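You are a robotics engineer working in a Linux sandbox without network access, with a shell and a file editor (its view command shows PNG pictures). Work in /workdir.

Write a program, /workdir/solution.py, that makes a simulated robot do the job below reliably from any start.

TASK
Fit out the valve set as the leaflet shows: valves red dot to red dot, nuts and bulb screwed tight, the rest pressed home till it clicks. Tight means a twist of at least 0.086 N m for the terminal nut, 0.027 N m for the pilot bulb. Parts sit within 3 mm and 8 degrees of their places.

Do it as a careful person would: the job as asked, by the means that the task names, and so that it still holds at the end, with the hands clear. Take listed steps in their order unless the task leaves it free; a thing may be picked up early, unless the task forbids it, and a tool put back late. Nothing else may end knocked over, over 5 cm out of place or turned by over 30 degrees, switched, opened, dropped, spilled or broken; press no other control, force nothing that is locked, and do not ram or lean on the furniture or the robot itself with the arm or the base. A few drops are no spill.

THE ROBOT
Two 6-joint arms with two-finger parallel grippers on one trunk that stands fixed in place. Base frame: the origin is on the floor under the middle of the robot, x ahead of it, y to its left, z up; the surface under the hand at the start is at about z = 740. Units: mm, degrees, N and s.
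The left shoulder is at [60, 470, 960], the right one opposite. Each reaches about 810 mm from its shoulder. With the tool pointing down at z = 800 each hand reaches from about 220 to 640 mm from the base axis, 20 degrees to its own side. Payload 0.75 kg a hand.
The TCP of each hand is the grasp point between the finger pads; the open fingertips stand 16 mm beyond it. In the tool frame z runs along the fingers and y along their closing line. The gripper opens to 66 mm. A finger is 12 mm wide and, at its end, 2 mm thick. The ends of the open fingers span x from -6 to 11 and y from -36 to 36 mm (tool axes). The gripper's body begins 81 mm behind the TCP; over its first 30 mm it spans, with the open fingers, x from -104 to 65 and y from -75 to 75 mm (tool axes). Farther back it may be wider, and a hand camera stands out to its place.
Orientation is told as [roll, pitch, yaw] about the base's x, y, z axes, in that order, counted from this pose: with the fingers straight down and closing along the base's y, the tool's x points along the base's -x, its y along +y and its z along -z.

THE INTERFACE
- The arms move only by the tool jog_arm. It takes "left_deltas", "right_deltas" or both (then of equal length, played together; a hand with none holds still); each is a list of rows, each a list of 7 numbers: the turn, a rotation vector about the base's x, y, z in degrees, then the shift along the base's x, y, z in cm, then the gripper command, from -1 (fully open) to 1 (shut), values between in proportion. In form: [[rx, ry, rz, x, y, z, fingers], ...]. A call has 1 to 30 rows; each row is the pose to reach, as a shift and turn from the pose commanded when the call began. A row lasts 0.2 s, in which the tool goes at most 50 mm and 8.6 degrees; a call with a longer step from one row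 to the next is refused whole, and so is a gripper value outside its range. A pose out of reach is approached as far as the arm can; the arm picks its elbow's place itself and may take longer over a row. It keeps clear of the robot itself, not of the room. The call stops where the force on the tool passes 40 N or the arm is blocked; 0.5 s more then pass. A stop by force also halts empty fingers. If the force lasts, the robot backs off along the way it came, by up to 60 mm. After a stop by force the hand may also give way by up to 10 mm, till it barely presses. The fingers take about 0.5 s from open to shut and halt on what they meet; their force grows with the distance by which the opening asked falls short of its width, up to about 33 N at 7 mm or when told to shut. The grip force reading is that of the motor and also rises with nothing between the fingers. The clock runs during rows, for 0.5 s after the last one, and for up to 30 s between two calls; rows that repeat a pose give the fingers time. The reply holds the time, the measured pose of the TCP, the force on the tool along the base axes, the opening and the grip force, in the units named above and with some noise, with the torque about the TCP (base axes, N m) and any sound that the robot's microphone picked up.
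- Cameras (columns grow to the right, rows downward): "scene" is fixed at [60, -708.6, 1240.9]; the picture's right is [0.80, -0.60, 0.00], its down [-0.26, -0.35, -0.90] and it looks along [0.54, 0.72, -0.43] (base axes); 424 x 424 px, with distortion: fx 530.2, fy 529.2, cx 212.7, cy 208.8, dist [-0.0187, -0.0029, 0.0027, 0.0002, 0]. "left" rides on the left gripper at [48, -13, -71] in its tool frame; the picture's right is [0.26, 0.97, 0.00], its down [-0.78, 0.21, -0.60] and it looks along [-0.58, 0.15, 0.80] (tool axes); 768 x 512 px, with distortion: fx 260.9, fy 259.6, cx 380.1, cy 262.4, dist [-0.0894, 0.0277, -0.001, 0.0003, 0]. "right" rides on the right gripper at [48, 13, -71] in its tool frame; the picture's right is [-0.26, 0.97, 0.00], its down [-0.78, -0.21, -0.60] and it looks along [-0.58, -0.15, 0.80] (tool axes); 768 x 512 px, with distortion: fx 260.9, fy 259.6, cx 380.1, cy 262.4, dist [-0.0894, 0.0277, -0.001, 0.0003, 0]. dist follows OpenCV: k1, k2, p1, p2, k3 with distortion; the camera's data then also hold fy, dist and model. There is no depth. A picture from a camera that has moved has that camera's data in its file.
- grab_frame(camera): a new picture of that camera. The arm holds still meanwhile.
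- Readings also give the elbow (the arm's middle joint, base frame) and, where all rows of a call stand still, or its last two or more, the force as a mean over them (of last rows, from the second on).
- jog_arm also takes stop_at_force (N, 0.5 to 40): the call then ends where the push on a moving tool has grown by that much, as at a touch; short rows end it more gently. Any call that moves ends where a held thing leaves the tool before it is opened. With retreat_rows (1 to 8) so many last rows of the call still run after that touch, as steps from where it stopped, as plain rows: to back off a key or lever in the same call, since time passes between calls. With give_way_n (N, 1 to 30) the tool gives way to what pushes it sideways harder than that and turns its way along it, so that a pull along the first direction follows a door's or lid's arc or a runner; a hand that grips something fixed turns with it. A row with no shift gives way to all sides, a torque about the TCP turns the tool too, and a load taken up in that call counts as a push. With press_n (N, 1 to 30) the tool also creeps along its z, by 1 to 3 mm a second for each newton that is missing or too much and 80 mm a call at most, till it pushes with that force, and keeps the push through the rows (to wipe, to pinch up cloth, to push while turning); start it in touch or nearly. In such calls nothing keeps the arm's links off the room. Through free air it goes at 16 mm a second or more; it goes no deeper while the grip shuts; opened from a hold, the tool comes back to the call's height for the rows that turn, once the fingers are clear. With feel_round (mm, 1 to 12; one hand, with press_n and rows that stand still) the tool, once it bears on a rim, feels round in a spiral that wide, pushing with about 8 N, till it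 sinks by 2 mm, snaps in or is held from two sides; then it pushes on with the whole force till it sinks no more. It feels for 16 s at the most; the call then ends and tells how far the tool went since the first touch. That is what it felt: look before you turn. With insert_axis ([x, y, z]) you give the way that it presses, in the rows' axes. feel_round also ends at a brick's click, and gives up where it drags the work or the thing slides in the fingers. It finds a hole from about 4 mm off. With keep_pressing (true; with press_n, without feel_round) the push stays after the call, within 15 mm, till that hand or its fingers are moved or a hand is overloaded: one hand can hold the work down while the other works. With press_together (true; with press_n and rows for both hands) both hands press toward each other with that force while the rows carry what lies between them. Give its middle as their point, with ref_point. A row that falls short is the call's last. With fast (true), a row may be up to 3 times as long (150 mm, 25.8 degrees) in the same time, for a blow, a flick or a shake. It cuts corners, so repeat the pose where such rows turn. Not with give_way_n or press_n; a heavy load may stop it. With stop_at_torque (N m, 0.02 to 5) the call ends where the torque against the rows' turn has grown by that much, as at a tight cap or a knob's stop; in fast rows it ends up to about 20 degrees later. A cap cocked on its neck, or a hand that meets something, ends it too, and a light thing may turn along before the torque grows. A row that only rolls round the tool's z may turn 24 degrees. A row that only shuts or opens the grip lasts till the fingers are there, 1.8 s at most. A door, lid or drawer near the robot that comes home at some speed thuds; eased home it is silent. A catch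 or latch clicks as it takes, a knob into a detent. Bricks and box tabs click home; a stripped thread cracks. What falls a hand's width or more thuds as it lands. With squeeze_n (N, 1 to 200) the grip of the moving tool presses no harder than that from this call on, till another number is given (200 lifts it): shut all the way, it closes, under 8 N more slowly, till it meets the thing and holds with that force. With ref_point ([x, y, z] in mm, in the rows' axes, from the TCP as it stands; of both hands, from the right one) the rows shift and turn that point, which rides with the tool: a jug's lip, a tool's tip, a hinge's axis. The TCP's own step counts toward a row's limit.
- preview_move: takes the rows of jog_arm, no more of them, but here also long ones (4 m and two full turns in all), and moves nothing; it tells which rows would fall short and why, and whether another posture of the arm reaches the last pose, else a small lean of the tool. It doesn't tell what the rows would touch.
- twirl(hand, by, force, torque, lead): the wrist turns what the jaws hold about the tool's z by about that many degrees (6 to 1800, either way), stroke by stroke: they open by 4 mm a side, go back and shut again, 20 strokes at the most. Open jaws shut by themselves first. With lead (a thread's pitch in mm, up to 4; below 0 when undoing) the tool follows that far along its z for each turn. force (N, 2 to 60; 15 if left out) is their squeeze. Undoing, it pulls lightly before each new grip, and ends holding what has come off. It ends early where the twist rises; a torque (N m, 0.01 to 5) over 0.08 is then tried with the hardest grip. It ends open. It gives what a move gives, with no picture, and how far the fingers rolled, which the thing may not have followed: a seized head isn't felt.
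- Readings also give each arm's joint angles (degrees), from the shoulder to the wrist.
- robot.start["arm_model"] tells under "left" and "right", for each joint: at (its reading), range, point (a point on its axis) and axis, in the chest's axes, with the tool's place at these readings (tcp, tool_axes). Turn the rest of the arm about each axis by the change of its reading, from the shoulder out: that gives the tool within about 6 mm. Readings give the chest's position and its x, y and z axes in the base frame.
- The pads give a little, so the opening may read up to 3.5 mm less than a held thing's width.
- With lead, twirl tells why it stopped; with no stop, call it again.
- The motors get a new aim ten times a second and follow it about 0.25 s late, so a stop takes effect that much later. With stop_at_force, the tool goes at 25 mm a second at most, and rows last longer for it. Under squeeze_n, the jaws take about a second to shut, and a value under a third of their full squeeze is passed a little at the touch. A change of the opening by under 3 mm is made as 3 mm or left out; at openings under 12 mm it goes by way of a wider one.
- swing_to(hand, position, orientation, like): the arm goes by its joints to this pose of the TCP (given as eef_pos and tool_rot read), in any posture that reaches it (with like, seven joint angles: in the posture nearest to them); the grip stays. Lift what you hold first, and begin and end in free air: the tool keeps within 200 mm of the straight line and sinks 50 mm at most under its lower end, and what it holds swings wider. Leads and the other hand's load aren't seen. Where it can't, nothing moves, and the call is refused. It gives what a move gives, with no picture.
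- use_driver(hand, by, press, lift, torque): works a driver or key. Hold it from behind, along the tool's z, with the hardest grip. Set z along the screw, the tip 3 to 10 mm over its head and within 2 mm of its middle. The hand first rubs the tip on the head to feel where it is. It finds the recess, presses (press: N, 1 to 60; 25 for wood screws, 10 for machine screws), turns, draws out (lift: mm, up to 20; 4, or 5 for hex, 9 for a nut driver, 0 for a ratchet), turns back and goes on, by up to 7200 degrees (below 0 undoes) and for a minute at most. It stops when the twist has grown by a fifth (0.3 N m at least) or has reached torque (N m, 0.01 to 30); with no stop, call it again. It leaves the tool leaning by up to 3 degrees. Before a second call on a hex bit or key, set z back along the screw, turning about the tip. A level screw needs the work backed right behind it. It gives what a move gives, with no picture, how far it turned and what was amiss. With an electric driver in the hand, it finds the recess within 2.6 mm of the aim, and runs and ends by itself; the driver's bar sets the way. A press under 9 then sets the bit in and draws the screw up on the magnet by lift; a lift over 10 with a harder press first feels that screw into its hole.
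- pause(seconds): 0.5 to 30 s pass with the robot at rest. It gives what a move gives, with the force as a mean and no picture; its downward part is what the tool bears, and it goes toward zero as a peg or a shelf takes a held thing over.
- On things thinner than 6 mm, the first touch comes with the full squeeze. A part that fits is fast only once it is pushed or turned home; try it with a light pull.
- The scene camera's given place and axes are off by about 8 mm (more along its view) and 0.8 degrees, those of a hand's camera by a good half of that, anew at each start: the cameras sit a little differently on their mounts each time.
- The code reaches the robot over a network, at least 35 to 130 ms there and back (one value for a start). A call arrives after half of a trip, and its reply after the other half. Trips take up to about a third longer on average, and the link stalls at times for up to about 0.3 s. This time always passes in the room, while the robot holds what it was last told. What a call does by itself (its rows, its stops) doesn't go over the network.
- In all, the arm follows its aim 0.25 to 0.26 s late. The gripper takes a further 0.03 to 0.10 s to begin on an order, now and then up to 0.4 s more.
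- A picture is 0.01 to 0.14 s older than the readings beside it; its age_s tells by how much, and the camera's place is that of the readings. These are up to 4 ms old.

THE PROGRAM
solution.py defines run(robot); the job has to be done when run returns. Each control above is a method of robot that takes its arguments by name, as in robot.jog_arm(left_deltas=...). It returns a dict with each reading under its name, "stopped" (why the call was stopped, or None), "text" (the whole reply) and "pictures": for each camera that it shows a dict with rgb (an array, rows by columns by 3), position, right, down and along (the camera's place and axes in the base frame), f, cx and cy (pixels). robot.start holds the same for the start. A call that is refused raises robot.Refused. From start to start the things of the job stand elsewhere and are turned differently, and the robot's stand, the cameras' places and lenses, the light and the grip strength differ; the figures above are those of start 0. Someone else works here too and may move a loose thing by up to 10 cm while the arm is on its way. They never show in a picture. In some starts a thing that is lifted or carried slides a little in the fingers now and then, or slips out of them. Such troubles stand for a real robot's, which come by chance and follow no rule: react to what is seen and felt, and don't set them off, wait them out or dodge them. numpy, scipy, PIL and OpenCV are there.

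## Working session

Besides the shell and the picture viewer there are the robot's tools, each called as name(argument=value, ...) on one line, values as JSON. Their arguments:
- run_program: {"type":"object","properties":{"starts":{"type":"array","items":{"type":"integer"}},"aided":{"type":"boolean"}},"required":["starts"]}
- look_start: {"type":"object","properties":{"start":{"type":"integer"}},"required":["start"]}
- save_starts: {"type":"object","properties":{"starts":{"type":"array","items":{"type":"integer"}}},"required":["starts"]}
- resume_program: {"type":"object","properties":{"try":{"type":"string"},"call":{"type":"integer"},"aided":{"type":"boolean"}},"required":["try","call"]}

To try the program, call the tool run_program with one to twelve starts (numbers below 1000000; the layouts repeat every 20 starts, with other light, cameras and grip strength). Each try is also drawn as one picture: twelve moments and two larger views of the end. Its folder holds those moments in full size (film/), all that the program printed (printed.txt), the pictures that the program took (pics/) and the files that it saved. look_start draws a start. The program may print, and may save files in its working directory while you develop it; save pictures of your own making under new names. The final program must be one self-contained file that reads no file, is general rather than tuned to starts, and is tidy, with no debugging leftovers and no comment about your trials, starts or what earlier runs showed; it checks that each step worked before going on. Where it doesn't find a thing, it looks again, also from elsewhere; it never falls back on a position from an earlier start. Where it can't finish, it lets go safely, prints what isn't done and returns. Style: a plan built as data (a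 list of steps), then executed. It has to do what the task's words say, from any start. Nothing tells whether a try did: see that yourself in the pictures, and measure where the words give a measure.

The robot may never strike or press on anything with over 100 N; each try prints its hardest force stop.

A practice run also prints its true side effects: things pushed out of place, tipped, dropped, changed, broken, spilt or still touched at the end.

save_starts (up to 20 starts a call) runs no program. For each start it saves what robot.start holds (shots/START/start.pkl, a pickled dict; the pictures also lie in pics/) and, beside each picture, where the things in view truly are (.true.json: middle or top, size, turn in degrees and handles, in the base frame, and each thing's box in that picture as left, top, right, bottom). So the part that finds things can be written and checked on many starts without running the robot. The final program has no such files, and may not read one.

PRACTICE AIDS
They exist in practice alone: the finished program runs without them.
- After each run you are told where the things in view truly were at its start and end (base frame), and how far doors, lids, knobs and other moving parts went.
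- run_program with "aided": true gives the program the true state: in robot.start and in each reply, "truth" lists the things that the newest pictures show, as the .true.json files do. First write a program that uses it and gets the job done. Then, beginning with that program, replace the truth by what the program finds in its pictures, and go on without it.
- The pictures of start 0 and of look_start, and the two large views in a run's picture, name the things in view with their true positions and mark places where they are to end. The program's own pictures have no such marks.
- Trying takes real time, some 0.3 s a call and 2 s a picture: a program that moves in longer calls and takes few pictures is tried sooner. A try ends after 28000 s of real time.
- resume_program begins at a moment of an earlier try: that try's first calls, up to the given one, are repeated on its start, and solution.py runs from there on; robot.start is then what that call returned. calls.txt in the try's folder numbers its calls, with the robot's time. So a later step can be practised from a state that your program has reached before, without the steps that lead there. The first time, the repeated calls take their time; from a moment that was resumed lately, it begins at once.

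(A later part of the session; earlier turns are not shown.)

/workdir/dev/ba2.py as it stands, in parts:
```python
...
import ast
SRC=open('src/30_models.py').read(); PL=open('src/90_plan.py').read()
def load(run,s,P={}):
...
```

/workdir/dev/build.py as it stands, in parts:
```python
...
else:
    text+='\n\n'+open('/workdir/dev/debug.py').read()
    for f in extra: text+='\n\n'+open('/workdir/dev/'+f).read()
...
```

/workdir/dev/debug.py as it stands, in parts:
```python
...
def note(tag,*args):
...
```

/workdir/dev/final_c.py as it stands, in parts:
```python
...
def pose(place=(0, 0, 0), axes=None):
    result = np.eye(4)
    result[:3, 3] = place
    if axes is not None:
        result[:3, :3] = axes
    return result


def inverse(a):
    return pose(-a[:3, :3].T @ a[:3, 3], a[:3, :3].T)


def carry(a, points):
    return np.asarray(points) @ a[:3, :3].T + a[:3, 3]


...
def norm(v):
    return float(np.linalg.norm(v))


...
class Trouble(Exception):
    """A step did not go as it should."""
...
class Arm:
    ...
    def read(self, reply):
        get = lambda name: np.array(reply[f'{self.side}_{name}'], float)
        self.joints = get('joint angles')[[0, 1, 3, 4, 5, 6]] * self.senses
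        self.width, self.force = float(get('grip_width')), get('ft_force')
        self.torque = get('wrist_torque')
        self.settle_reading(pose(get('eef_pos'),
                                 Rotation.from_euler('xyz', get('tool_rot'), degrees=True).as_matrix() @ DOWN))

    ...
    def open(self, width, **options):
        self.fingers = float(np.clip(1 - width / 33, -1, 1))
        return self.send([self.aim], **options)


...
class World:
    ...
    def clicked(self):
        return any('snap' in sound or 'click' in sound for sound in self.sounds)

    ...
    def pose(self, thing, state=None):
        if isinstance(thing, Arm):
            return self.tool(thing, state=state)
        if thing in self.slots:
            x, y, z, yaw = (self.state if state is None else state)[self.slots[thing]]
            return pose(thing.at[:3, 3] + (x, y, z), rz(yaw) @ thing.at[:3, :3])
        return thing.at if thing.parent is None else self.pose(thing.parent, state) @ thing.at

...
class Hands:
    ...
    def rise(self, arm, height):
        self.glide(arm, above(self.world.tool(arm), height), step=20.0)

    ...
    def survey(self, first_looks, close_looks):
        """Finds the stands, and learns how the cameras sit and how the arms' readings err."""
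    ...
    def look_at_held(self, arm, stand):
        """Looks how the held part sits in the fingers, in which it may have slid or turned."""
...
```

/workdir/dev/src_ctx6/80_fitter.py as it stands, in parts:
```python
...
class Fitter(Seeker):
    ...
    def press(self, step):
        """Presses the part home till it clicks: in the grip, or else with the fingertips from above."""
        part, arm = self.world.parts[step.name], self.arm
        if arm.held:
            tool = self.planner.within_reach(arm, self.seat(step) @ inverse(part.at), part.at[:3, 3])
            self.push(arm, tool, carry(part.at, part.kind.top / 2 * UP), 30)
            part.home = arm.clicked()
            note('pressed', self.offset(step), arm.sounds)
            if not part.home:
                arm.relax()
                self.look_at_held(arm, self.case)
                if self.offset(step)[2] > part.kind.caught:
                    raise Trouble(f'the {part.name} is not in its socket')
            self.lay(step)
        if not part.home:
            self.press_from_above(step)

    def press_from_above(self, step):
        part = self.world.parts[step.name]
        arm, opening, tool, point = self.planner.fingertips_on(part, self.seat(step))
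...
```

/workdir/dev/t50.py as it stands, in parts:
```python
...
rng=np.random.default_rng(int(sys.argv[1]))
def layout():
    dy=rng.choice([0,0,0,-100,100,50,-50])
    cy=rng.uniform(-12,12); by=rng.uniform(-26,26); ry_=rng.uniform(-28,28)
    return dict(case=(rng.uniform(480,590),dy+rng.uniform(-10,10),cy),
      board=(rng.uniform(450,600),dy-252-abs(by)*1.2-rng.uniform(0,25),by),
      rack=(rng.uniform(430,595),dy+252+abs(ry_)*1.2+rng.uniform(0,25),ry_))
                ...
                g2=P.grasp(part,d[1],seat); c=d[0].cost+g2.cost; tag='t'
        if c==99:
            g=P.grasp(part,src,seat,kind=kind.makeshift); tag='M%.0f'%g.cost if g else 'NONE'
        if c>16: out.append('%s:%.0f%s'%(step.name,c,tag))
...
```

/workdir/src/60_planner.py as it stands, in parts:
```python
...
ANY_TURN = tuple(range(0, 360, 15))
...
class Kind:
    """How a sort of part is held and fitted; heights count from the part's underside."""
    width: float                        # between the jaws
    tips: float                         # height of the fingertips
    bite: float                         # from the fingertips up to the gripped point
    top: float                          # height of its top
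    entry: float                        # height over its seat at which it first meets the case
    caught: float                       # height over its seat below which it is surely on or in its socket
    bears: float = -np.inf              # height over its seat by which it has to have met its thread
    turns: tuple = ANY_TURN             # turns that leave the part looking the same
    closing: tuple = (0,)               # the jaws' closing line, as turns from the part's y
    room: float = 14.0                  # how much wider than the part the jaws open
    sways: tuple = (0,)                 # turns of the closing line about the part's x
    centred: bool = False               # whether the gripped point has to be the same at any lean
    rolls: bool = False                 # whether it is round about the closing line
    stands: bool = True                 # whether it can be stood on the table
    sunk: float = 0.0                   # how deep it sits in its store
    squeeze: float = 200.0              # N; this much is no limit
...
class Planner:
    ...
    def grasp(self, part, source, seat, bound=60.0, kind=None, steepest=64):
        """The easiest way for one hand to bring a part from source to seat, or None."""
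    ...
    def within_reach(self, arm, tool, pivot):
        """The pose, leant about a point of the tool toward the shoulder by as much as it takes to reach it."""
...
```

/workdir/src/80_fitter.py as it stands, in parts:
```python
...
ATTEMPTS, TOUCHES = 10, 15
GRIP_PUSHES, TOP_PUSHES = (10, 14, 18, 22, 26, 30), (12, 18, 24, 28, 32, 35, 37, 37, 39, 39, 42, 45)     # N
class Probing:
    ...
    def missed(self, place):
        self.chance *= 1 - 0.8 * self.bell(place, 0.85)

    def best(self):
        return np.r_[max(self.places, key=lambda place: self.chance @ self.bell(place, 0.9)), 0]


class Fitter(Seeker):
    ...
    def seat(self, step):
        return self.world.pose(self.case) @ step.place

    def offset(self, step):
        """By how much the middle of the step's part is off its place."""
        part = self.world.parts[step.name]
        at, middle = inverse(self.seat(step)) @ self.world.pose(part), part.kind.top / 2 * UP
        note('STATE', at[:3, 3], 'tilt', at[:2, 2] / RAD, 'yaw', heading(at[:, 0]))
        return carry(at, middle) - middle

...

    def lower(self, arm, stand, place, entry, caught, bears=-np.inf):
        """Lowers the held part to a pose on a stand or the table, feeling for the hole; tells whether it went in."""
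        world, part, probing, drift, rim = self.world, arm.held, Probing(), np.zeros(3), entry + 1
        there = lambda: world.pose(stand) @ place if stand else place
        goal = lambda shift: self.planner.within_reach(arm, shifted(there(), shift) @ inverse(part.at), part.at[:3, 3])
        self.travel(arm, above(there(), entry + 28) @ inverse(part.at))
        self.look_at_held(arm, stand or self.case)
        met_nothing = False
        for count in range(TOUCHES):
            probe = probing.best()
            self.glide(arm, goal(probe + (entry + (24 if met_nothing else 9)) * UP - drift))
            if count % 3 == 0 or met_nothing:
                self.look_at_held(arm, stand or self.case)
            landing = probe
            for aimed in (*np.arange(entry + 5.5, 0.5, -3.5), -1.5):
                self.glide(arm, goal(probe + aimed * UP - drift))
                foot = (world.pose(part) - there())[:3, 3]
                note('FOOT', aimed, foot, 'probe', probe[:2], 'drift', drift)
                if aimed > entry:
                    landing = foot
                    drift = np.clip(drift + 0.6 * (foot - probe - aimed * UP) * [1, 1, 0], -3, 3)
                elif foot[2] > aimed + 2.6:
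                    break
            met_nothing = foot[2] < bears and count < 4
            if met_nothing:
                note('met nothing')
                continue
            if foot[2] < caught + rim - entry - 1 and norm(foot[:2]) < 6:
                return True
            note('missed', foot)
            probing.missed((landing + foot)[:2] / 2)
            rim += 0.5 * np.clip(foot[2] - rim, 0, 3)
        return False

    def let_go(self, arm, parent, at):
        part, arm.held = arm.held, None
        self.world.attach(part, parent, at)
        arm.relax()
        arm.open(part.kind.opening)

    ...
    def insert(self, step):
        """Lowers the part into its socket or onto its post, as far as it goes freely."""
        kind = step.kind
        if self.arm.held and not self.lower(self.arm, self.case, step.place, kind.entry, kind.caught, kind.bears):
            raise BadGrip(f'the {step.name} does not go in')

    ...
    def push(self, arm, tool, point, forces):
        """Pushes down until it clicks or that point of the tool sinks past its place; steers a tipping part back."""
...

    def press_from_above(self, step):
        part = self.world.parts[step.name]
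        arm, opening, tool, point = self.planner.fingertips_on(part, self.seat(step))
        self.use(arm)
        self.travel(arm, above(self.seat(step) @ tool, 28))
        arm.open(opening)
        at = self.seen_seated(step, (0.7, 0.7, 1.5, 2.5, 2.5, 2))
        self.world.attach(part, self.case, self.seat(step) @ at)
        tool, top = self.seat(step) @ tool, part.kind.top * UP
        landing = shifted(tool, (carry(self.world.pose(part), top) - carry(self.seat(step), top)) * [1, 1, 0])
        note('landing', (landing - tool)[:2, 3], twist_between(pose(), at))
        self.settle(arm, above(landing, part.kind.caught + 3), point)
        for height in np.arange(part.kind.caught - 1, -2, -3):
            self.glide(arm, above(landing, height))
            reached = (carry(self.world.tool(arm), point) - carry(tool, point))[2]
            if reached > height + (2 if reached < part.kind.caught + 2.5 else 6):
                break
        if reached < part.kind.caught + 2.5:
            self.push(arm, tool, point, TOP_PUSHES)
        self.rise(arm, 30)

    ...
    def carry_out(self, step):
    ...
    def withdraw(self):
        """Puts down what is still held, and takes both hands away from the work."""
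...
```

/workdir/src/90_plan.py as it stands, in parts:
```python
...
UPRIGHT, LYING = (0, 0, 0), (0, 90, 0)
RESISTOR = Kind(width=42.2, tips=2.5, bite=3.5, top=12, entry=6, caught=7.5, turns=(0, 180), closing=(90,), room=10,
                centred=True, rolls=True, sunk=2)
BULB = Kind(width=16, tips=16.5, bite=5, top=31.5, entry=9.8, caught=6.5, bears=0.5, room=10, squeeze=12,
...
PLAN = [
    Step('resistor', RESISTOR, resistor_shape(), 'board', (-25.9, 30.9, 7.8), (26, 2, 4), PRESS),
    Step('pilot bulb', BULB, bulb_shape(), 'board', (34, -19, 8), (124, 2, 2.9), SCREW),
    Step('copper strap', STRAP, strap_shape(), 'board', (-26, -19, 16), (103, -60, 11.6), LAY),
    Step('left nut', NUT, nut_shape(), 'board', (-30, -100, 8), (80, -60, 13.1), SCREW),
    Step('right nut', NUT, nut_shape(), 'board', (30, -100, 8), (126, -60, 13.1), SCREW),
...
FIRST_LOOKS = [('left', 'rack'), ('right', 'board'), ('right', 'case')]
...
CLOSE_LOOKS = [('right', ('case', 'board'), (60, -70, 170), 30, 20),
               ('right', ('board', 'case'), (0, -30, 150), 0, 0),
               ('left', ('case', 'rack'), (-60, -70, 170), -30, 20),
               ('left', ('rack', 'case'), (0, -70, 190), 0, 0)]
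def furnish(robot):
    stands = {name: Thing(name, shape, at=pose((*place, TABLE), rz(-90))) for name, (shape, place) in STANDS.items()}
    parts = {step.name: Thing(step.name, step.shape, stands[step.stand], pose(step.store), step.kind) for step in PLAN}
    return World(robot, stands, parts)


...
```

```bash
cd /workdir; python - <<'E'
import sys; sys.path.insert(0,'/workdir/dev'); from sub import *
s=open('src/80_fitter.py').read()
a=s.index("        part = self.world.parts[step.name]\n        if self.arm.held:\n            self.press_in_grip"); b=s.index("    def press_from_above")
s=s[:a]+'''        part, arm = self.world.parts[step.name], self.arm
        if arm.held:
            tool = self.planner.within_reach(arm, self.seat(step) @ inverse(part.at), part.at[:3, 3])
            self.push(arm, tool, carry(part.at, part.kind.gripped), GRIP_PUSHES)
            if not self.world.clicked():
                self.look_at_held(arm, self.case)
                if self.offset(step)[2] > part.kind.caught:
                    raise Trouble(f'the {part.name} is not in its socket')
            self.let_go(arm, self.case, self.seat(step) if self.world.clicked() else self.world.pose(part))
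            self.rise(arm, 30)
        if not self.world.clicked():
            self.press_from_above(step)
        part.home, part.stuck = self.world.clicked(), not self.world.clicked()
        if part.stuck:
            raise Trouble(f'the {part.name} does not click home')

'''+s[b:]
open('src/80_fitter.py','w').write(s)
sub('src/80_fitter.py',"def lower(self, arm, stand, place, entry, caught, bears=-np.inf):","def lower(self, arm, stand, place, entry, caught, bears=-np.inf, play=np.inf):")
sub('src/80_fitter.py',"""        met_nothing = False
        for count in range(TOUCHES):
            probe = probing.best()
""","""        met_nothing, slid = False, 0.0
        for count in range(TOUCHES):
            probe = probing.best() - slid * there()[:3, 0]
""")
sub('src/80_fitter.py',"""            if foot[2] < caught + rim - entry - 1 and norm(foot[:2]) < 6:
                return True
            note('missed', foot)
            probing.missed((landing + foot)[:2] / 2)
            rim += 0.5 * np.clip(foot[2] - rim, 0, 3)
""","""            if foot[2] >= caught + rim - entry - 1 or norm(foot[:2]) > 6:
                note('missed', foot)
                probing.missed((landing + foot)[:2] / 2)
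                rim += 0.5 * np.clip(foot[2] - rim, 0, 3)
            elif abs(foot @ there()[:3, 0]) > play + 0.1 * count:
                note('slid', foot)
                slid += 0.5 * foot @ there()[:3, 0]
            else:
                return True
""")
sub('src/80_fitter.py',"""        kind = step.kind
        if self.arm.held and not self.lower(self.arm, self.case, step.place, kind.entry, kind.caught, kind.bears):
""","""        arm, kind = self.arm, step.kind
        if arm.held and not self.lower(arm, self.case, step.place, kind.entry, kind.caught, kind.bears, kind.play):
""")
sub('src/60_planner.py',"""    turns: tuple = ANY_TURN """,'''    play: float = np.inf                # how far along its x it may land, where its socket lets it slide
    turns: tuple = ANY_TURN ''')
sub('src/90_plan.py',"""RESISTOR = Kind(width=42.2, tips=2.5, bite=3.5, top=12, entry=6, caught=7.5, turns=(0, 180), closing=(90,), room=10,
                centred=True, rolls=True, sunk=2)""","""RESISTOR = Kind(width=42.2, tips=2.5, bite=3.5, top=12, entry=6, caught=7.5, play=0.8, turns=(0, 180), closing=(90,),
                room=10, centred=True, rolls=True, sunk=2)""")
E
cat > dev/x_res2.py <<'E'
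def run(robot):
    F=Fitter(furnish(robot),PLAN); F.survey(FIRST_LOOKS,CLOSE_LOOKS); P=F.planner; W=F.world
    for st in PLAN[:1]:
        note('=====',st.name,F)
        try: F.carry_out(st)
        except Trouble as t: print('FAILED',st.name,t); break
    F.withdraw()
ATTEMPTS=4
E
python dev/build.py x_res2.py
```

```text
2245 lines
```

run_program(starts=[801,807,809,811,810,800])

```text
start 801: the program ran to its end; ended at 67 s after 46 calls; force stops 0; side effects: none; picture: runs/045_start801/film.png
truly, at the start (base frame, mm): valve set case middle [573.0, -6.0, 777.0], turned -91.0 degrees; copper strap middle [512.0, -256.0, 760.0], turned -80.0 degrees; silvered valve middle [560.0, 259.0, 791.0], turned -84.0 degrees; silvered valve middle [687.0, 273.0, 791.0], turned -84.0 degrees; silvered valve middle [496.0, 252.0, 791.0], turned -84.0 degrees; blue valve middle [623.0, 266.0, 791.0], turned -84.0 degrees; red coil middle [660.0, 328.0, 787.0], turned -84.0 degrees; green coil middle [511.0, 312.0, 787.0], turned -84.0 degrees; yellow coil middle [585.0, 320.0, 787.0], turned -84.0 degrees; plug-in condenser middle [571.0, -305.0, 773.0], turned -80.0 degrees; resistor cartridge middle [560.0, -248.0, 754.0], turned -80.0 degrees; tuning wheel middle [623.0, -234.0, 758.0], turned -80.0 degrees; tuning wheel middle [633.0, -293.0, 758.0], turned -80.0 degrees; small knob middle [471.0, -259.0, 756.0], turned -80.0 degrees; small knob middle [481.0, -318.0, 756.0], turned -80.0 degrees; terminal nut middle [431.0, -266.0, 753.0], turned -80.0 degrees
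truly, at the end (base frame, mm): valve set case middle [573.0, -6.0, 777.0], turned -91.0 degrees; copper strap middle [510.0, -257.0, 760.0], turned -80.0 degrees; silvered valve middle [560.0, 259.0, 791.0], turned -84.0 degrees; silvered valve middle [687.0, 273.0, 791.0], turned -84.0 degrees; silvered valve middle [496.0, 252.0, 791.0], turned -84.0 degrees; blue valve middle [623.0, 266.0, 791.0], turned -84.0 degrees; red coil middle [660.0, 328.0, 787.0], turned -84.0 degrees; green coil middle [511.0, 312.0, 787.0], turned -84.0 degrees; yellow coil middle [585.0, 320.0, 787.0], turned -84.0 degrees; plug-in condenser middle [569.0, -306.0, 773.0], turned -80.0 degrees; resistor cartridge middle [575.0, -33.0, 802.0], turned -91.0 degrees; tuning wheel middle [622.0, -234.0, 758.0], turned -80.0 degrees; tuning wheel middle [632.0, -293.0, 758.0], turned -80.0 degrees; small knob middle [470.0, -260.0, 756.0], turned -80.0 degrees; small knob middle [480.0, -319.0, 756.0], turned -80.0 degrees; terminal nut middle [429.0, -267.0, 753.0], turned -80.0 degrees
cpu 21 calls 46

start 807: the program ran to its end; ended at 85 s after 63 calls; force stops 0; side effects: none; picture: runs/045_start807/film.png
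truly, at the start (base frame, mm): valve set case middle [562.0, 6.0, 777.0], turned -89.0 degrees; copper strap middle [523.0, -273.0, 760.0], turned -75.0 degrees; silvered valve middle [541.0, 249.0, 791.0], turned -66.0 degrees; silvered valve middle [658.0, 301.0, 791.0], turned -66.0 degrees; silvered valve middle [483.0, 222.0, 791.0], turned -66.0 degrees; blue valve middle [599.0, 275.0, 791.0], turned -66.0 degrees; red coil middle [615.0, 345.0, 787.0], turned -66.0 degrees; green coil middle [478.0, 284.0, 787.0], turned -66.0 degrees; yellow coil middle [546.0, 315.0, 787.0], turned -66.0 degrees; plug-in condenser middle [586.0, -315.0, 773.0], turned -75.0 degrees; resistor cartridge middle [571.0, -260.0, 754.0], turned -75.0 degrees; tuning wheel middle [632.0, -239.0, 758.0], turned -75.0 degrees; tuning wheel middle [648.0, -297.0, 758.0], turned -75.0 degrees; small knob middle [483.0, -279.0, 756.0], turned -75.0 degrees; small knob middle [499.0, -337.0, 756.0], turned -75.0 degrees; terminal nut middle [444.0, -290.0, 753.0], turned -75.0 degrees
truly, at the end (base frame, mm): valve set case middle [562.0, 6.0, 777.0], turned -89.0 degrees; copper strap middle [523.0, -273.0, 760.0], turned -75.0 degrees; silvered valve middle [541.0, 249.0, 791.0], turned -66.0 degrees; silvered valve middle [658.0, 301.0, 791.0], turned -66.0 degrees; silvered valve middle [483.0, 222.0, 791.0], turned -66.0 degrees; blue valve middle [599.0, 275.0, 791.0], turned -66.0 degrees; red coil middle [615.0, 345.0, 787.0], turned -66.0 degrees; green coil middle [478.0, 284.0, 787.0], turned -66.0 degrees; yellow coil middle [546.0, 315.0, 787.0], turned -66.0 degrees; plug-in condenser middle [586.0, -315.0, 773.0], turned -75.0 degrees; resistor cartridge middle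 [565.0, -18.0, 802.0], turned -89.0 degrees; tuning wheel middle [632.0, -239.0, 758.0], turned -75.0 degrees; tuning wheel middle [648.0, -297.0, 758.0], turned -75.0 degrees; small knob middle [483.0, -279.0, 756.0], turned -75.0 degrees; small knob middle [499.0, -337.0, 756.0], turned -75.0 degrees; terminal nut middle [444.0, -290.0, 753.0], turned -75.0 degrees
cpu 19 calls 63

start 809: the program ran to its end; ended at 65 s after 47 calls; force stops 0; side effects: none; picture: runs/045_start809/film.png
truly, at the start (base frame, mm): valve set case middle [498.0, -2.0, 777.0], turned -87.0 degrees; copper strap middle [526.0, -263.0, 760.0], turned -114.0 degrees; silvered valve middle [492.0, 274.0, 791.0], turned -99.0 degrees; silvered valve middle [618.0, 253.0, 791.0], turned -99.0 degrees; silvered valve middle [428.0, 284.0, 791.0], turned -99.0 degrees; blue valve middle [555.0, 263.0, 791.0], turned -99.0 degrees; red coil middle [606.0, 314.0, 787.0], turned -99.0 degrees; green coil middle [458.0, 338.0, 787.0], turned -99.0 degrees; yellow coil middle [532.0, 326.0, 787.0], turned -99.0 degrees; plug-in condenser middle [548.0, -337.0, 773.0], turned -114.0 degrees; resistor cartridge middle [571.0, -284.0, 754.0], turned -114.0 degrees; tuning wheel middle [632.0, -306.0, 758.0], turned -114.0 degrees; tuning wheel middle [607.0, -361.0, 758.0], turned -114.0 degrees; small knob middle [491.0, -243.0, 756.0], turned -114.0 degrees; small knob middle [467.0, -298.0, 756.0], turned -114.0 degrees; terminal nut middle [454.0, -226.0, 753.0], turned -114.0 degrees
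truly, at the end (base frame, mm): valve set case middle [498.0, -2.0, 777.0], turned -87.0 degrees; copper strap middle [526.0, -263.0, 760.0], turned -114.0 degrees; silvered valve middle [492.0, 274.0, 791.0], turned -99.0 degrees; silvered valve middle [618.0, 253.0, 791.0], turned -99.0 degrees; silvered valve middle [428.0, 284.0, 791.0], turned -99.0 degrees; blue valve middle [555.0, 263.0, 791.0], turned -99.0 degrees; red coil middle [606.0, 314.0, 787.0], turned -99.0 degrees; green coil middle [458.0, 338.0, 787.0], turned -99.0 degrees; yellow coil middle [532.0, 326.0, 787.0], turned -99.0 degrees; plug-in condenser middle [548.0, -337.0, 773.0], turned -114.0 degrees; resistor cartridge middle [501.0, -28.0, 802.0], turned -87.0 degrees; tuning wheel middle [632.0, -306.0, 758.0], turned -114.0 degrees; tuning wheel middle [607.0, -361.0, 758.0], turned -114.0 degrees; small knob middle [491.0, -243.0, 756.0], turned -114.0 degrees; small knob middle [467.0, -298.0, 756.0], turned -114.0 degrees; terminal nut middle [454.0, -226.0, 753.0], turned -114.0 degrees
cpu 20 calls 47

start 811: the program ran to its end; ended at 68 s after 50 calls; force stops 0; side effects: none; picture: runs/045_start811/film.png
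truly, at the start (base frame, mm): valve set case middle [559.0, -8.0, 777.0], turned -84.0 degrees; copper strap middle [433.0, -254.0, 760.0], turned -83.0 degrees; silvered valve middle [464.0, 242.0, 791.0], turned -72.0 degrees; silvered valve middle [586.0, 282.0, 791.0], turned -72.0 degrees; silvered valve middle [404.0, 222.0, 791.0], turned -72.0 degrees; blue valve middle [525.0, 262.0, 791.0], turned -72.0 degrees; red coil middle [548.0, 330.0, 787.0], turned -72.0 degrees; green coil middle [405.0, 284.0, 787.0], turned -72.0 degrees; yellow coil middle [477.0, 307.0, 787.0], turned -72.0 degrees; plug-in condenser middle [490.0, -305.0, 773.0], turned -83.0 degrees; resistor cartridge middle [482.0, -247.0, 754.0], turned -83.0 degrees; tuning wheel middle [545.0, -235.0, 758.0], turned -83.0 degrees; tuning wheel middle [553.0, -295.0, 758.0], turned -83.0 degrees; small knob middle [393.0, -255.0, 756.0], turned -83.0 degrees; small knob middle [400.0, -315.0, 756.0], turned -83.0 degrees; terminal nut middle [352.0, -260.0, 753.0], turned -83.0 degrees
truly, at the end (base frame, mm): valve set case middle [559.0, -8.0, 777.0], turned -84.0 degrees; copper strap middle [432.0, -254.0, 760.0], turned -83.0 degrees; silvered valve middle [464.0, 242.0, 791.0], turned -72.0 degrees; silvered valve middle [586.0, 282.0, 791.0], turned -72.0 degrees; silvered valve middle [404.0, 222.0, 791.0], turned -72.0 degrees; blue valve middle [525.0, 262.0, 791.0], turned -72.0 degrees; red coil middle [548.0, 330.0, 787.0], turned -72.0 degrees; green coil middle [405.0, 284.0, 787.0], turned -72.0 degrees; yellow coil middle [477.0, 307.0, 787.0], turned -72.0 degrees; plug-in condenser middle [489.0, -305.0, 773.0], turned -83.0 degrees; resistor cartridge middle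 [563.0, -35.0, 802.0], turned -84.0 degrees; tuning wheel middle [545.0, -235.0, 758.0], turned -83.0 degrees; tuning wheel middle [553.0, -295.0, 758.0], turned -83.0 degrees; small knob middle [392.0, -255.0, 756.0], turned -83.0 degrees; small knob middle [400.0, -315.0, 756.0], turned -83.0 degrees; terminal nut middle [352.0, -261.0, 753.0], turned -83.0 degrees
cpu 20 calls 50

start 810: the program ran to its end; ended at 68 s after 50 calls; force stops 0; side effects: none; picture: runs/045_start810/film.png
truly, at the start (base frame, mm): valve set case middle [533.0, -1.0, 777.0], turned -79.0 degrees; copper strap middle [479.0, -254.0, 760.0], turned -110.0 degrees; silvered valve middle [458.0, 261.0, 791.0], turned -90.0 degrees; silvered valve middle [586.0, 260.0, 791.0], turned -90.0 degrees; silvered valve middle [394.0, 261.0, 791.0], turned -90.0 degrees; blue valve middle [522.0, 261.0, 791.0], turned -90.0 degrees; red coil middle [565.0, 318.0, 787.0], turned -90.0 degrees; green coil middle [415.0, 319.0, 787.0], turned -90.0 degrees; yellow coil middle [490.0, 319.0, 787.0], turned -90.0 degrees; plug-in condenser middle [507.0, -326.0, 773.0], turned -110.0 degrees; resistor cartridge middle [526.0, -271.0, 754.0], turned -110.0 degrees; tuning wheel middle [588.0, -289.0, 758.0], turned -110.0 degrees; tuning wheel middle [568.0, -345.0, 758.0], turned -110.0 degrees; small knob middle [443.0, -237.0, 756.0], turned -110.0 degrees; small knob middle [423.0, -294.0, 756.0], turned -110.0 degrees; terminal nut middle [404.0, -223.0, 753.0], turned -110.0 degrees
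truly, at the end (base frame, mm): valve set case middle [533.0, -1.0, 777.0], turned -79.0 degrees; copper strap middle [479.0, -255.0, 760.0], turned -110.0 degrees; silvered valve middle [458.0, 261.0, 791.0], turned -90.0 degrees; silvered valve middle [586.0, 260.0, 791.0], turned -90.0 degrees; silvered valve middle [394.0, 261.0, 791.0], turned -90.0 degrees; blue valve middle [522.0, 261.0, 791.0], turned -90.0 degrees; red coil middle [565.0, 318.0, 787.0], turned -90.0 degrees; green coil middle [415.0, 319.0, 787.0], turned -90.0 degrees; yellow coil middle [490.0, 319.0, 787.0], turned -90.0 degrees; plug-in condenser middle [507.0, -326.0, 773.0], turned -110.0 degrees; tuning wheel middle [588.0, -289.0, 758.0], turned -110.0 degrees; tuning wheel middle [568.0, -346.0, 758.0], turned -110.0 degrees; small knob middle [443.0, -237.0, 756.0], turned -110.0 degrees; small knob middle [422.0, -294.0, 756.0], turned -110.0 degrees; terminal nut middle [404.0, -224.0, 753.0], turned -110.0 degrees; terminal nut middle [384.0, -280.0, 753.0], turned -110.0 degrees
cpu 19 calls 50

start 800: the program ran to its end; ended at 74 s after 50 calls; force stops 0; side effects: none; picture: runs/045_start800/film.png
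truly, at the start (base frame, mm): valve set case middle [566.0, -2.0, 777.0], turned -86.0 degrees; copper strap middle [504.0, -246.0, 760.0], turned -94.0 degrees; silvered valve middle [473.0, 234.0, 791.0], turned -85.0 degrees; silvered valve middle [600.0, 244.0, 791.0], turned -85.0 degrees; silvered valve middle [409.0, 228.0, 791.0], turned -85.0 degrees; blue valve middle [536.0, 239.0, 791.0], turned -85.0 degrees; red coil middle [574.0, 300.0, 787.0], turned -85.0 degrees; green coil middle [425.0, 288.0, 787.0], turned -85.0 degrees; yellow coil middle [500.0, 294.0, 787.0], turned -85.0 degrees; plug-in condenser middle [549.0, -308.0, 773.0], turned -94.0 degrees; resistor cartridge middle [553.0, -250.0, 754.0], turned -94.0 degrees; tuning wheel middle [618.0, -250.0, 758.0], turned -94.0 degrees; tuning wheel middle [613.0, -310.0, 758.0], turned -94.0 degrees; small knob middle [464.0, -239.0, 756.0], turned -94.0 degrees; small knob middle [460.0, -299.0, 756.0], turned -94.0 degrees; terminal nut middle [423.0, -237.0, 753.0], turned -94.0 degrees
truly, at the end (base frame, mm): valve set case middle [566.0, -2.0, 777.0], turned -86.0 degrees; copper strap middle [504.0, -246.0, 760.0], turned -94.0 degrees; silvered valve middle [473.0, 234.0, 791.0], turned -85.0 degrees; silvered valve middle [600.0, 244.0, 791.0], turned -85.0 degrees; silvered valve middle [409.0, 228.0, 791.0], turned -85.0 degrees; blue valve middle [536.0, 239.0, 791.0], turned -85.0 degrees; red coil middle [574.0, 300.0, 787.0], turned -85.0 degrees; green coil middle [425.0, 288.0, 787.0], turned -85.0 degrees; yellow coil middle [500.0, 294.0, 787.0], turned -85.0 degrees; plug-in condenser middle [549.0, -308.0, 773.0], turned -94.0 degrees; resistor cartridge middle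 [570.0, -28.0, 802.0], turned -86.0 degrees; tuning wheel middle [618.0, -250.0, 758.0], turned -94.0 degrees; tuning wheel middle [613.0, -310.0, 758.0], turned -94.0 degrees; small knob middle [464.0, -240.0, 756.0], turned -94.0 degrees; small knob middle [460.0, -299.0, 756.0], turned -94.0 degrees; terminal nut middle [423.0, -237.0, 753.0], turned -94.0 degrees
cpu 20 calls 50
```

```bash
cd /workdir; for r in runs/045_*; do echo $r; sed -n '/===== resistor/,$p' $r/log.txt | grep -E "slid|missed|STATE|pushed|SEATED|snap|push 10" | cut -c1-120; done;  sed -n '/===== resistor/,$p' runs/045_start807/log.txt | grep -v "track\|glide" | cut -c1-140 | sed -n 20,60p
```

```text
runs/045_start800
  [16] STATE [220.13 -30.18 -48.82] tilt [0. 0.] yaw -7.54
  [37] push 10 5.76 [ 0.46 -0.31] steer [0. 0.] [-6.4 -7.9  5.2]
42 jog_a r3 t64.0 [570.5, -43.8, 805.4] F [6.7, 6.4, 24.6] T [-0.02, -0.04, 0.23] w 40.8 32.8   ['heard: snap']
  [42] pushed [ 0.93 -0.82 -0.4 ]
  [47] SEATED [ 0.31  0.41 -0.16 -0.09 -0.31 -0.65]
runs/045_start801
  [16] STATE [216.43  -9.6  -48.72] tilt [0. 0.] yaw 10.74
  [36] push 10 5.75 [0.03 0.73] steer [0. 0.] [-2.8 -2.4  5.6]
38 jog_a r3 t58.0 [572.4, -43.6, 808.5] F [-2.6, -1.8, 14.9] T [-0.1, -0.18, -0.25] w 40.8 32.5   ['heard: snap']
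  [38] pushed [-0.12 -0.64 -0.14]
  [43] SEATED [ 0.73  0.39 -0.16 -0.08 -0.18 -0.88]
runs/045_start807
  [16] STATE [239.9    1.37 -48.55] tilt [0. 0.] yaw 14.09
  [36] push 10 5.47 [0.12 0.3 ] steer [0. 0.] [-6.4 -4.8  6.1]
  [42] pushed [0.3  0.64 3.11]
  [44] STATE [-1.33 -0.17  3.14] tilt [-1.48 -0.4 ] yaw 0.66
  [50] SEATED [-1.34 -0.16  3.21  0.37 -0.9   0.75]
57 jog_a r3 t77.5 [556.4, -14.7, 826.2] F [-5.5, -5.3, 18.9] T [0.03, -0.18, 0.01] w 16.8 0.1   ['heard: snap']
  [57] pushed [-2.09  1.25 -0.58]
  [60] SEATED [-1.34  0.07 -0.07  0.33 -0.17 -0.09]
runs/045_start809
  [16] STATE [259.61  55.48 -48.49] tilt [0. 0.] yaw -27.56
  [35] push 10 5.15 [0.81 0.24] steer [0. 0.] [-1.  -0.4  7.4]
39 jog_a r3 t56.2 [496.6, -22.5, 817.5] F [1.8, 1.0, 19.4] T [0.0, -0.09, -0.07] w 40.8 33.4   ['heard: snap']
  [39] pushed [0.63 0.14 0.56]
  [44] SEATED [ 0.28  0.3  -0.25 -0.06 -0.05  0.39]
runs/045_start810
  [16] STATE [237.21 -61.8  -48.93] tilt [0. 0.] yaw -31.08
  [37] push 10 5.29 [0.33 0.62] steer [0. 0.] [-4.  -5.5  4.3]
42 jog_a r3 t59.2 [541.6, -37.2, 810.9] F [5.4, 4.6, 23.7] T [0.06, 0.04, 0.29] w 40.8 32.9   ['heard: snap']
  [42] pushed [ 0.72 -0.3   0.42]
  [47] SEATED [ 0.27  0.25 -0.02 -0.05 -1.16 -0.23]
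runs/045_start811
  [16] STATE [ 204.05 -101.7   -48.17] tilt [0. 0.] yaw 1.65
  [36] push 10 5.30 [-0.31 -0.51] steer [0. 0.] [-8.8 -8.7  5.3]
42 jog_a r3 t59.3 [554.6, -32.7, 812.1] F [-1.9, -5.0, 27.5] T [0.18, -0.28, 0.34] w 40.9 32.8   ['heard: snap']
  [42] pushed [-0.27 -0.57 -1.15]
  [47] SEATED [ 0.87  0.51 -0.4  -0.11 -0.12 -0.18]
  [30] part resistor sup 0.57 n 108 score 21.02 [ 0.07  0.41 -0.22  0.06 -0.24 -0.28]
  [30] held 0 depth 1.46 change [ 0.1   0.02  0.09  0.36 -0.06  0.01]
31 jog_a r4 t49.8 [556.6, -15.7, 828.8] F [-0.4, -0.1, 1.3] T [-0.04, 0.04, -0.03] w 40.8 32.7   
  [32] part resistor sup 0.56 n 109 score 20.47 [-0.06 -0.33  0.12 -0.01 -0.04 -0.28]
  [32] held 0 depth 1.13 change [-0.04 -0.   -0.04  0.23  0.01  0.16]
33 jog_a r3 t51.2 [557.5, -16.2, 825.3] F [0.3, 0.4, 0.8] T [-0.05, 0.06, -0.03] w 40.8 32.7   
  [33] FOOT 11.50 [-0.19 -0.26 10.86] probe [0. 0.] drift [0. 0. 0.]
34 jog_a r3 t52.4 [556.9, -16.5, 820.9] F [-4.1, -5.2, 1.6] T [-0.07, 0.02, -0.05] w 40.8 32.8   
  [34] FOOT 8.00 [-0.84 -0.6   6.43] probe [0. 0.] drift [-0.11 -0.16  0.  ]
35 jog_a r3 t53.6 [557.7, -15.9, 820.1] F [-8.3, -10.1, 5.3] T [0.04, 0.05, 0.34] w 40.8 32.7   
  [35] FOOT 4.50 [-0.02 -0.06  5.64] probe [0. 0.] drift [-0.62 -0.52  0.  ]
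36 jog_a r3 t54.8 [557.7, -15.5, 819.9] F [-6.4, -4.8, 6.1] T [-0.14, 0.09, 0.25] w 40.8 32.7   
  [36] FOOT 1.00 [0.13 0.29 5.47] probe [0. 0.] drift [-0.62 -0.52  0.  ]
  [36] push 10 5.47 [0.12 0.3 ] steer [0. 0.] [-6.4 -4.8  6.1]
37 jog_a r3 t56.0 [557.6, -14.9, 817.9] F [2.9, 2.3, 11.7] T [-0.02, -0.05, 0.3] w 40.8 32.9   
  [37] push 14 3.49 [0.02 0.95] steer [0. 0.] [ 2.9  2.3 11.7]
38 jog_a r3 t57.2 [557.7, -14.8, 817.8] F [-0.3, 0.2, 16.8] T [0.02, -0.01, 0.35] w 40.8 33.1   
  [38] push 18 3.40 [0.19 1.  ] steer [ 0.   -0.12] [-0.3  0.2 16.8]
39 jog_a r3 t58.4 [557.7, -14.9, 817.6] F [0.5, 0.7, 20.0] T [-0.07, -0.09, 0.23] w 40.8 32.9   
  [39] push 22 3.21 [0.18 0.89] steer [ 0.   -0.28] [ 0.5  0.7 20. ]
40 jog_a r3 t59.6 [557.8, -15.0, 817.5] F [1.1, 4.0, 23.9] T [-0.17, -0.01, 0.23] w 40.8 32.5   
  [40] push 26 3.12 [0.31 0.8 ] steer [ 0.   -0.37] [ 1.1  4.  23.9]
41 jog_a r3 t60.8 [557.8, -15.0, 817.5] F [-1.3, -1.1, 27.4] T [-0.16, -0.04, 0.3] w 40.8 33.4   
  [41] push 30 3.12 [0.3  0.77] steer [ 0.   -0.42] [-1.3 -1.1 27.4]
42 jog_a r3 t62.0 [557.8, -15.1, 817.5] F [-3.6, -6.4, 28.4] T [-0.07, -0.19, 0.42] w 40.8 32.6   
  [42] pushed [0.3  0.64 3.11]
43 jog_a r4 t63.4 [557.3, -14.5, 817.4] F [1.7, 3.4, -0.5] T [0.02, 0.01, 0.17] w 40.8 33.2   
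  [44] part resistor sup 0.58 n 99 score 20.48 [-0.02  0.01  0.11  0.04 -0.62 -0.08]
  [44] held 0 depth 1.07 change [-0.11  0.06 -0.03  0.47 -0.06 -0.41]
  [44] STATE [-1.33 -0.17  3.14] tilt [-1.48 -0.4 ] yaw 0.66
45 jog_a r2 t64.6 [557.3, -14.5, 817.5] F [0.0, -0.2, -0.5] T [0.01, -0.05, 0.27] w 40.8 33.4   
46 jog_a r1 t65.6 [557.1, -14.6, 817.4] F [0.3, 0.6, 0.0] T [-0.02, -0.04, 0.06] w 51.8 0.1   
47 jog_a r4 t67.0 [556.3, -15.8, 844.5] F [-0.6, -0.7, -3.3] T [0.03, -0.02, 0.02] w 51.8 0.0   
48 swing r t67.9 [555.8, -13.3, 847.9] F [6.6, 10.1, -2.3] T [-0.07, -0.01, -0.03] w 51.8 0.1   
49 jog_a r1 t68.9 [556.2, -14.4, 847.7] F [4.7, 6.6, -2.2] T [-0.01, -0.01, -0.05] w 16.8 0.0   
  [50] part resistor sup 0.65 n 113 score 26.28 [-0.    0.01  0.06 -0.01  0.58  0.08]
  [50] SEATED [-1.34 -0.16  3.21  0.37 -0.9   0.75]
  [50] landing [-0.28  1.52] [-1.34 -0.16  3.21  0.37 -0.9   0.75]
51 jog_a r3 t70.4 [556.0, -15.8, 832.8] F [-5.9, -7.0, 2.0] T [-0.05, 0.07, -0.03] w 16.8 0.0   
52 jog_a r3 t71.5 [557.9, -14.6, 836.4] F [3.3, 4.2, -3.6] T [-0.01, -0.02, 0.05] w 16.8 0.1   
53 jog_a r3 t72.8 [557.8, -15.3, 831.6] F [-2.0, -1.4, 1.7] T [-0.06, 0.06, -0.01] w 16.8 0.1   
```

```bash
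cd /workdir; python - <<'E'
import sys; sys.path.insert(0,'/workdir/dev'); from sub import *
sub('src/80_fitter.py',"""            elif abs(foot @ there()[:3, 0]) > play + 0.1 * count:
""","""            elif abs(foot @ there()[:3, 0]) > play + 0.1 * count and not world.clicked():
""")
sub('dev/t50.py',"""        if c==99:
            g=P""","""        if c==99 and kind.otherwise:
            g=P.grasp(part,src,seat,kind=kind.otherwise); c=g.cost if g else 99; tag='o'
        if c==99:
            g=P""")
sub('dev/t50.py',"dy=rng.choice([0,0,0,-100,100,50,-50])","dy=rng.choice([0,0,0,-100,100])")
sub('dev/t50.py',"cy=rng.uniform(-12,12)","cy=rng.uniform(-7,7)+rng.uniform(-5,5)")
sub('dev/t50.py',"rng.uniform(480,590)","rng.uniform(480,580)")
sub('dev/t50.py',"if c>16","if c>18 or tag=='o'")
E
(python dev/t50.py 3 > /tmp/a1.txt 2>&1 &); timeout 570 python dev/t50.py 4 > /tmp/a2.txt 2>&1; cat /tmp/a1.txt /tmp/a2.txt | wc -l;  cat /tmp/a1.txt /tmp/a2.txt | grep -v '\[\]$' | cut -c1-260
```

```text
124
{'case': [510, 105, 7], 'board': [558, -176, -15], 'rack': [567, 377, 7]} ['resistor:18t']
{'case': [520, -98, 1], 'board': [479, -371, -12], 'rack': [553, 175, 3]} ['yellow coil:8o']
{'case': [571, -102, -2], 'board': [502, -368, -6], 'rack': [509, 162, -7]} ['green coil:10o', 'yellow coil:99NONE']
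{'case': [566, -97, 4], 'board': [547, -391, -25], 'rack': [489, 172, 2]} ['green coil:7o', 'yellow coil:13o']
{'case': [492, -92, 9], 'board': [510, -388, 24], 'rack': [493, 193, -20]} ['yellow coil:5o']
{'case': [568, -108, 6], 'board': [482, -390, 17], 'rack': [480, 177, -18]} ['green coil:8o', 'yellow coil:14o']
{'case': [558, -103, -1], 'board': [479, -401, -23], 'rack': [560, 199, 25]} ['yellow coil:14o']
{'case': [566, -107, 5], 'board': [528, -365, -8], 'rack': [460, 184, 16]} ['green coil:7o', 'yellow coil:13o']
{'case': [555, -99, -11], 'board': [568, -389, 18], 'rack': [591, 177, -11]} ['yellow coil:99NONE']
{'case': [523, -97, 8], 'board': [479, -368, 5], 'rack': [537, 160, 0]} ['yellow coil:7o']
{'case': [487, -104, -2], 'board': [474, -371, -1], 'rack': [543, 164, 4]} ['yellow coil:7o']
{'case': [518, -94, 5], 'board': [476, -400, -22], 'rack': [520, 182, 6]} ['yellow coil:7o']
{'case': [517, 109, -1], 'board': [589, -174, 15], 'rack': [530, 402, 27]} ['resistor:22t']
{'case': [577, 107, 2], 'board': [503, -192, -20], 'rack': [557, 380, 22]} ['condenser:99NONE']
{'case': [569, 98, -1], 'board': [498, -179, 15], 'rack': [476, 373, 7]} ['condenser:99NONE']
{'case': [497, -93, 4], 'board': [495, -392, -25], 'rack': [452, 184, 26]} ['yellow coil:6o']
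{'case': [571, -100, 6], 'board': [587, -390, 17], 'rack': [551, 194, -15]} ['green coil:7o', 'yellow coil:13o']
{'case': [527, -107, 3], 'board': [571, -379, 17], 'rack': [508, 190, -15]} ['yellow coil:9o']
{'case': [497, 95, -7], 'board': [599, -184, -18], 'rack': [536, 387, 18]} ['resistor:99NONE']
{'case': [556, -98, 4], 'board': [576, -380, -9], 'rack': [471, 171, 14]} ['green coil:6o', 'yellow coil:10o']
{'case': [553, 109, -5], 'board': [569, -199, 21], 'rack': [523, 373, 2]} ['condenser:99NONE']
{'case': [578, 99, -1], 'board': [567, -202, -22], 'rack': [430, 374, -4]} ['resistor:18t', 'condenser:99NONE']
{'case': [523, -100, -1], 'board': [528, -375, -17], 'rack': [471, 160, -4]} ['yellow coil:8o']
{'case': [566, -93, 3], 'board': [562, -399, -22], 'rack': [476, 199, -27]} ['green coil:7o', 'yellow coil:12o']
{'case': [545, -91, 2], 'board': [472, -367, 4], 'rack': [486, 190, -17]} ['yellow coil:9o']
{'case': [556, 103, -9], 'board': [595, -170, -7], 'rack': [562, 389, 26]} ['resistor:99NONE', 'condenser:99NONE']
{'case': [540, 104, -7], 'board': [538, -177, -7], 'rack': [502, 391, 22]} ['resistor:19t', 'condenser:99NONE']
{'case': [543, -95, -1], 'board': [529, -386, -17], 'rack': [487, 175, 18]} ['yellow coil:10o']
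{'case': [500, -94, 3], 'board': [538, -396, 21], 'rack': [492, 164, 3]} ['yellow coil:6o']
{'case': [484, -95, 1], 'board': [571, -388, 18], 'rack': [501, 195, 20]} ['yellow coil:6o']
```

```bash
cd /workdir; ls; ls src dev | head -150; wc -l src/*; cat dev/build.py
```

```text
dev
m1.png
m2.png
pics
runs
shots
solution.py
src
start0
top.log
v.png
v2.png
v_007.png
v_016.png
dev:
ba.py
ba2.json
ba2.py
board1.pkl
brief.sh
build.py
callpics.py
case1.pkl
case2.pkl
case3.pkl
debug.py
depthstat.py
err1.pkl
feet.py
final_a.py
final_b.py
final_c.py
finds.py
geo.py
jaw1.pkl
jaw2.pkl
kin.py
kin0.py
lastpics.py
lib.py
lib2.py
lib3.py
models.py
mont.py
odd.sh
ov.py
plot.py
pushes.py
rack1.pkl
rect.py
sights.py
src_ctx10
src_ctx11a
src_ctx12
src_ctx4
src_ctx5
src_ctx6
src_ctx7
src_ctx8
steps.sh
sub.py
t024.txt
t028.txt
t041.txt
t1.py
t10.py
t11.py
t12.py
t13.py
t14.py
t15.py
t16.py
t17.py
t18.py
t19.py
t2.py
t20.py
t21.py
t22.py
t23.py
t24.py
t25.py
t26.py
t3.py
t30.py
t31.py
t32.py
t4.py
t40.py
t41.py
t41.txt
t42.py
t43.py
t44.py
t5.py
t50.py
t51.py
t6.py
t7.py
t8.py
t9.py
t_flip.py
tiltstat.py
truthfit.py
valvestat.py
x1.py
x2.py
x3.py
x4.py
x4a.py
x5.py
x6.py
x7.py
x_base.py
x_drop.py
x_first.py
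x_lie.py
x_res.py
x_res2.py
x_rim.py
x_seek.py
x_tilt.py
x_valves.py

src:
00_head.py
10_shape.py
20_picture.py
30_models.py
40_arm.py
50_world.py
60_planner.py
70_hands.py
75_seeker.py
80_fitter.py
90_plan.py
   106 src/00_head.py
   209 src/10_shape.py
   216 src/20_picture.py
   161 src/30_models.py
   192 src/40_arm.py
   213 src/50_world.py
   223 src/60_planner.py
   163 src/70_hands.py
   178 src/75_seeker.py
   386 src/80_fitter.py
    88 src/90_plan.py
  2135 total
import glob,sys,re
extra=sys.argv[1:]
src=sorted(glob.glob('/workdir/src/*.py'))
text='\n\n'.join(open(f).read().strip('\n')+'\n' for f in src)
if extra==['final']:
    text=''.join(l for l in text.splitlines(True) if not l.strip().startswith('note('))
else:
    text+='\n\n'+open('/workdir/dev/debug.py').read()
    for f in extra: text+='\n\n'+open('/workdir/dev/'+f).read()
    text+='\n_run=run\ndef run(robot):\n    c=time.process_time()\n    try: _run(Spy(robot))\n    finally: print("cpu %.0f calls %d"%(time.process_time()-c,_N["call"]))\n'
compile(text,'solution.py','exec'); open('/workdir/solution.py','w').write(text); print(len(text.splitlines()),'lines')
```

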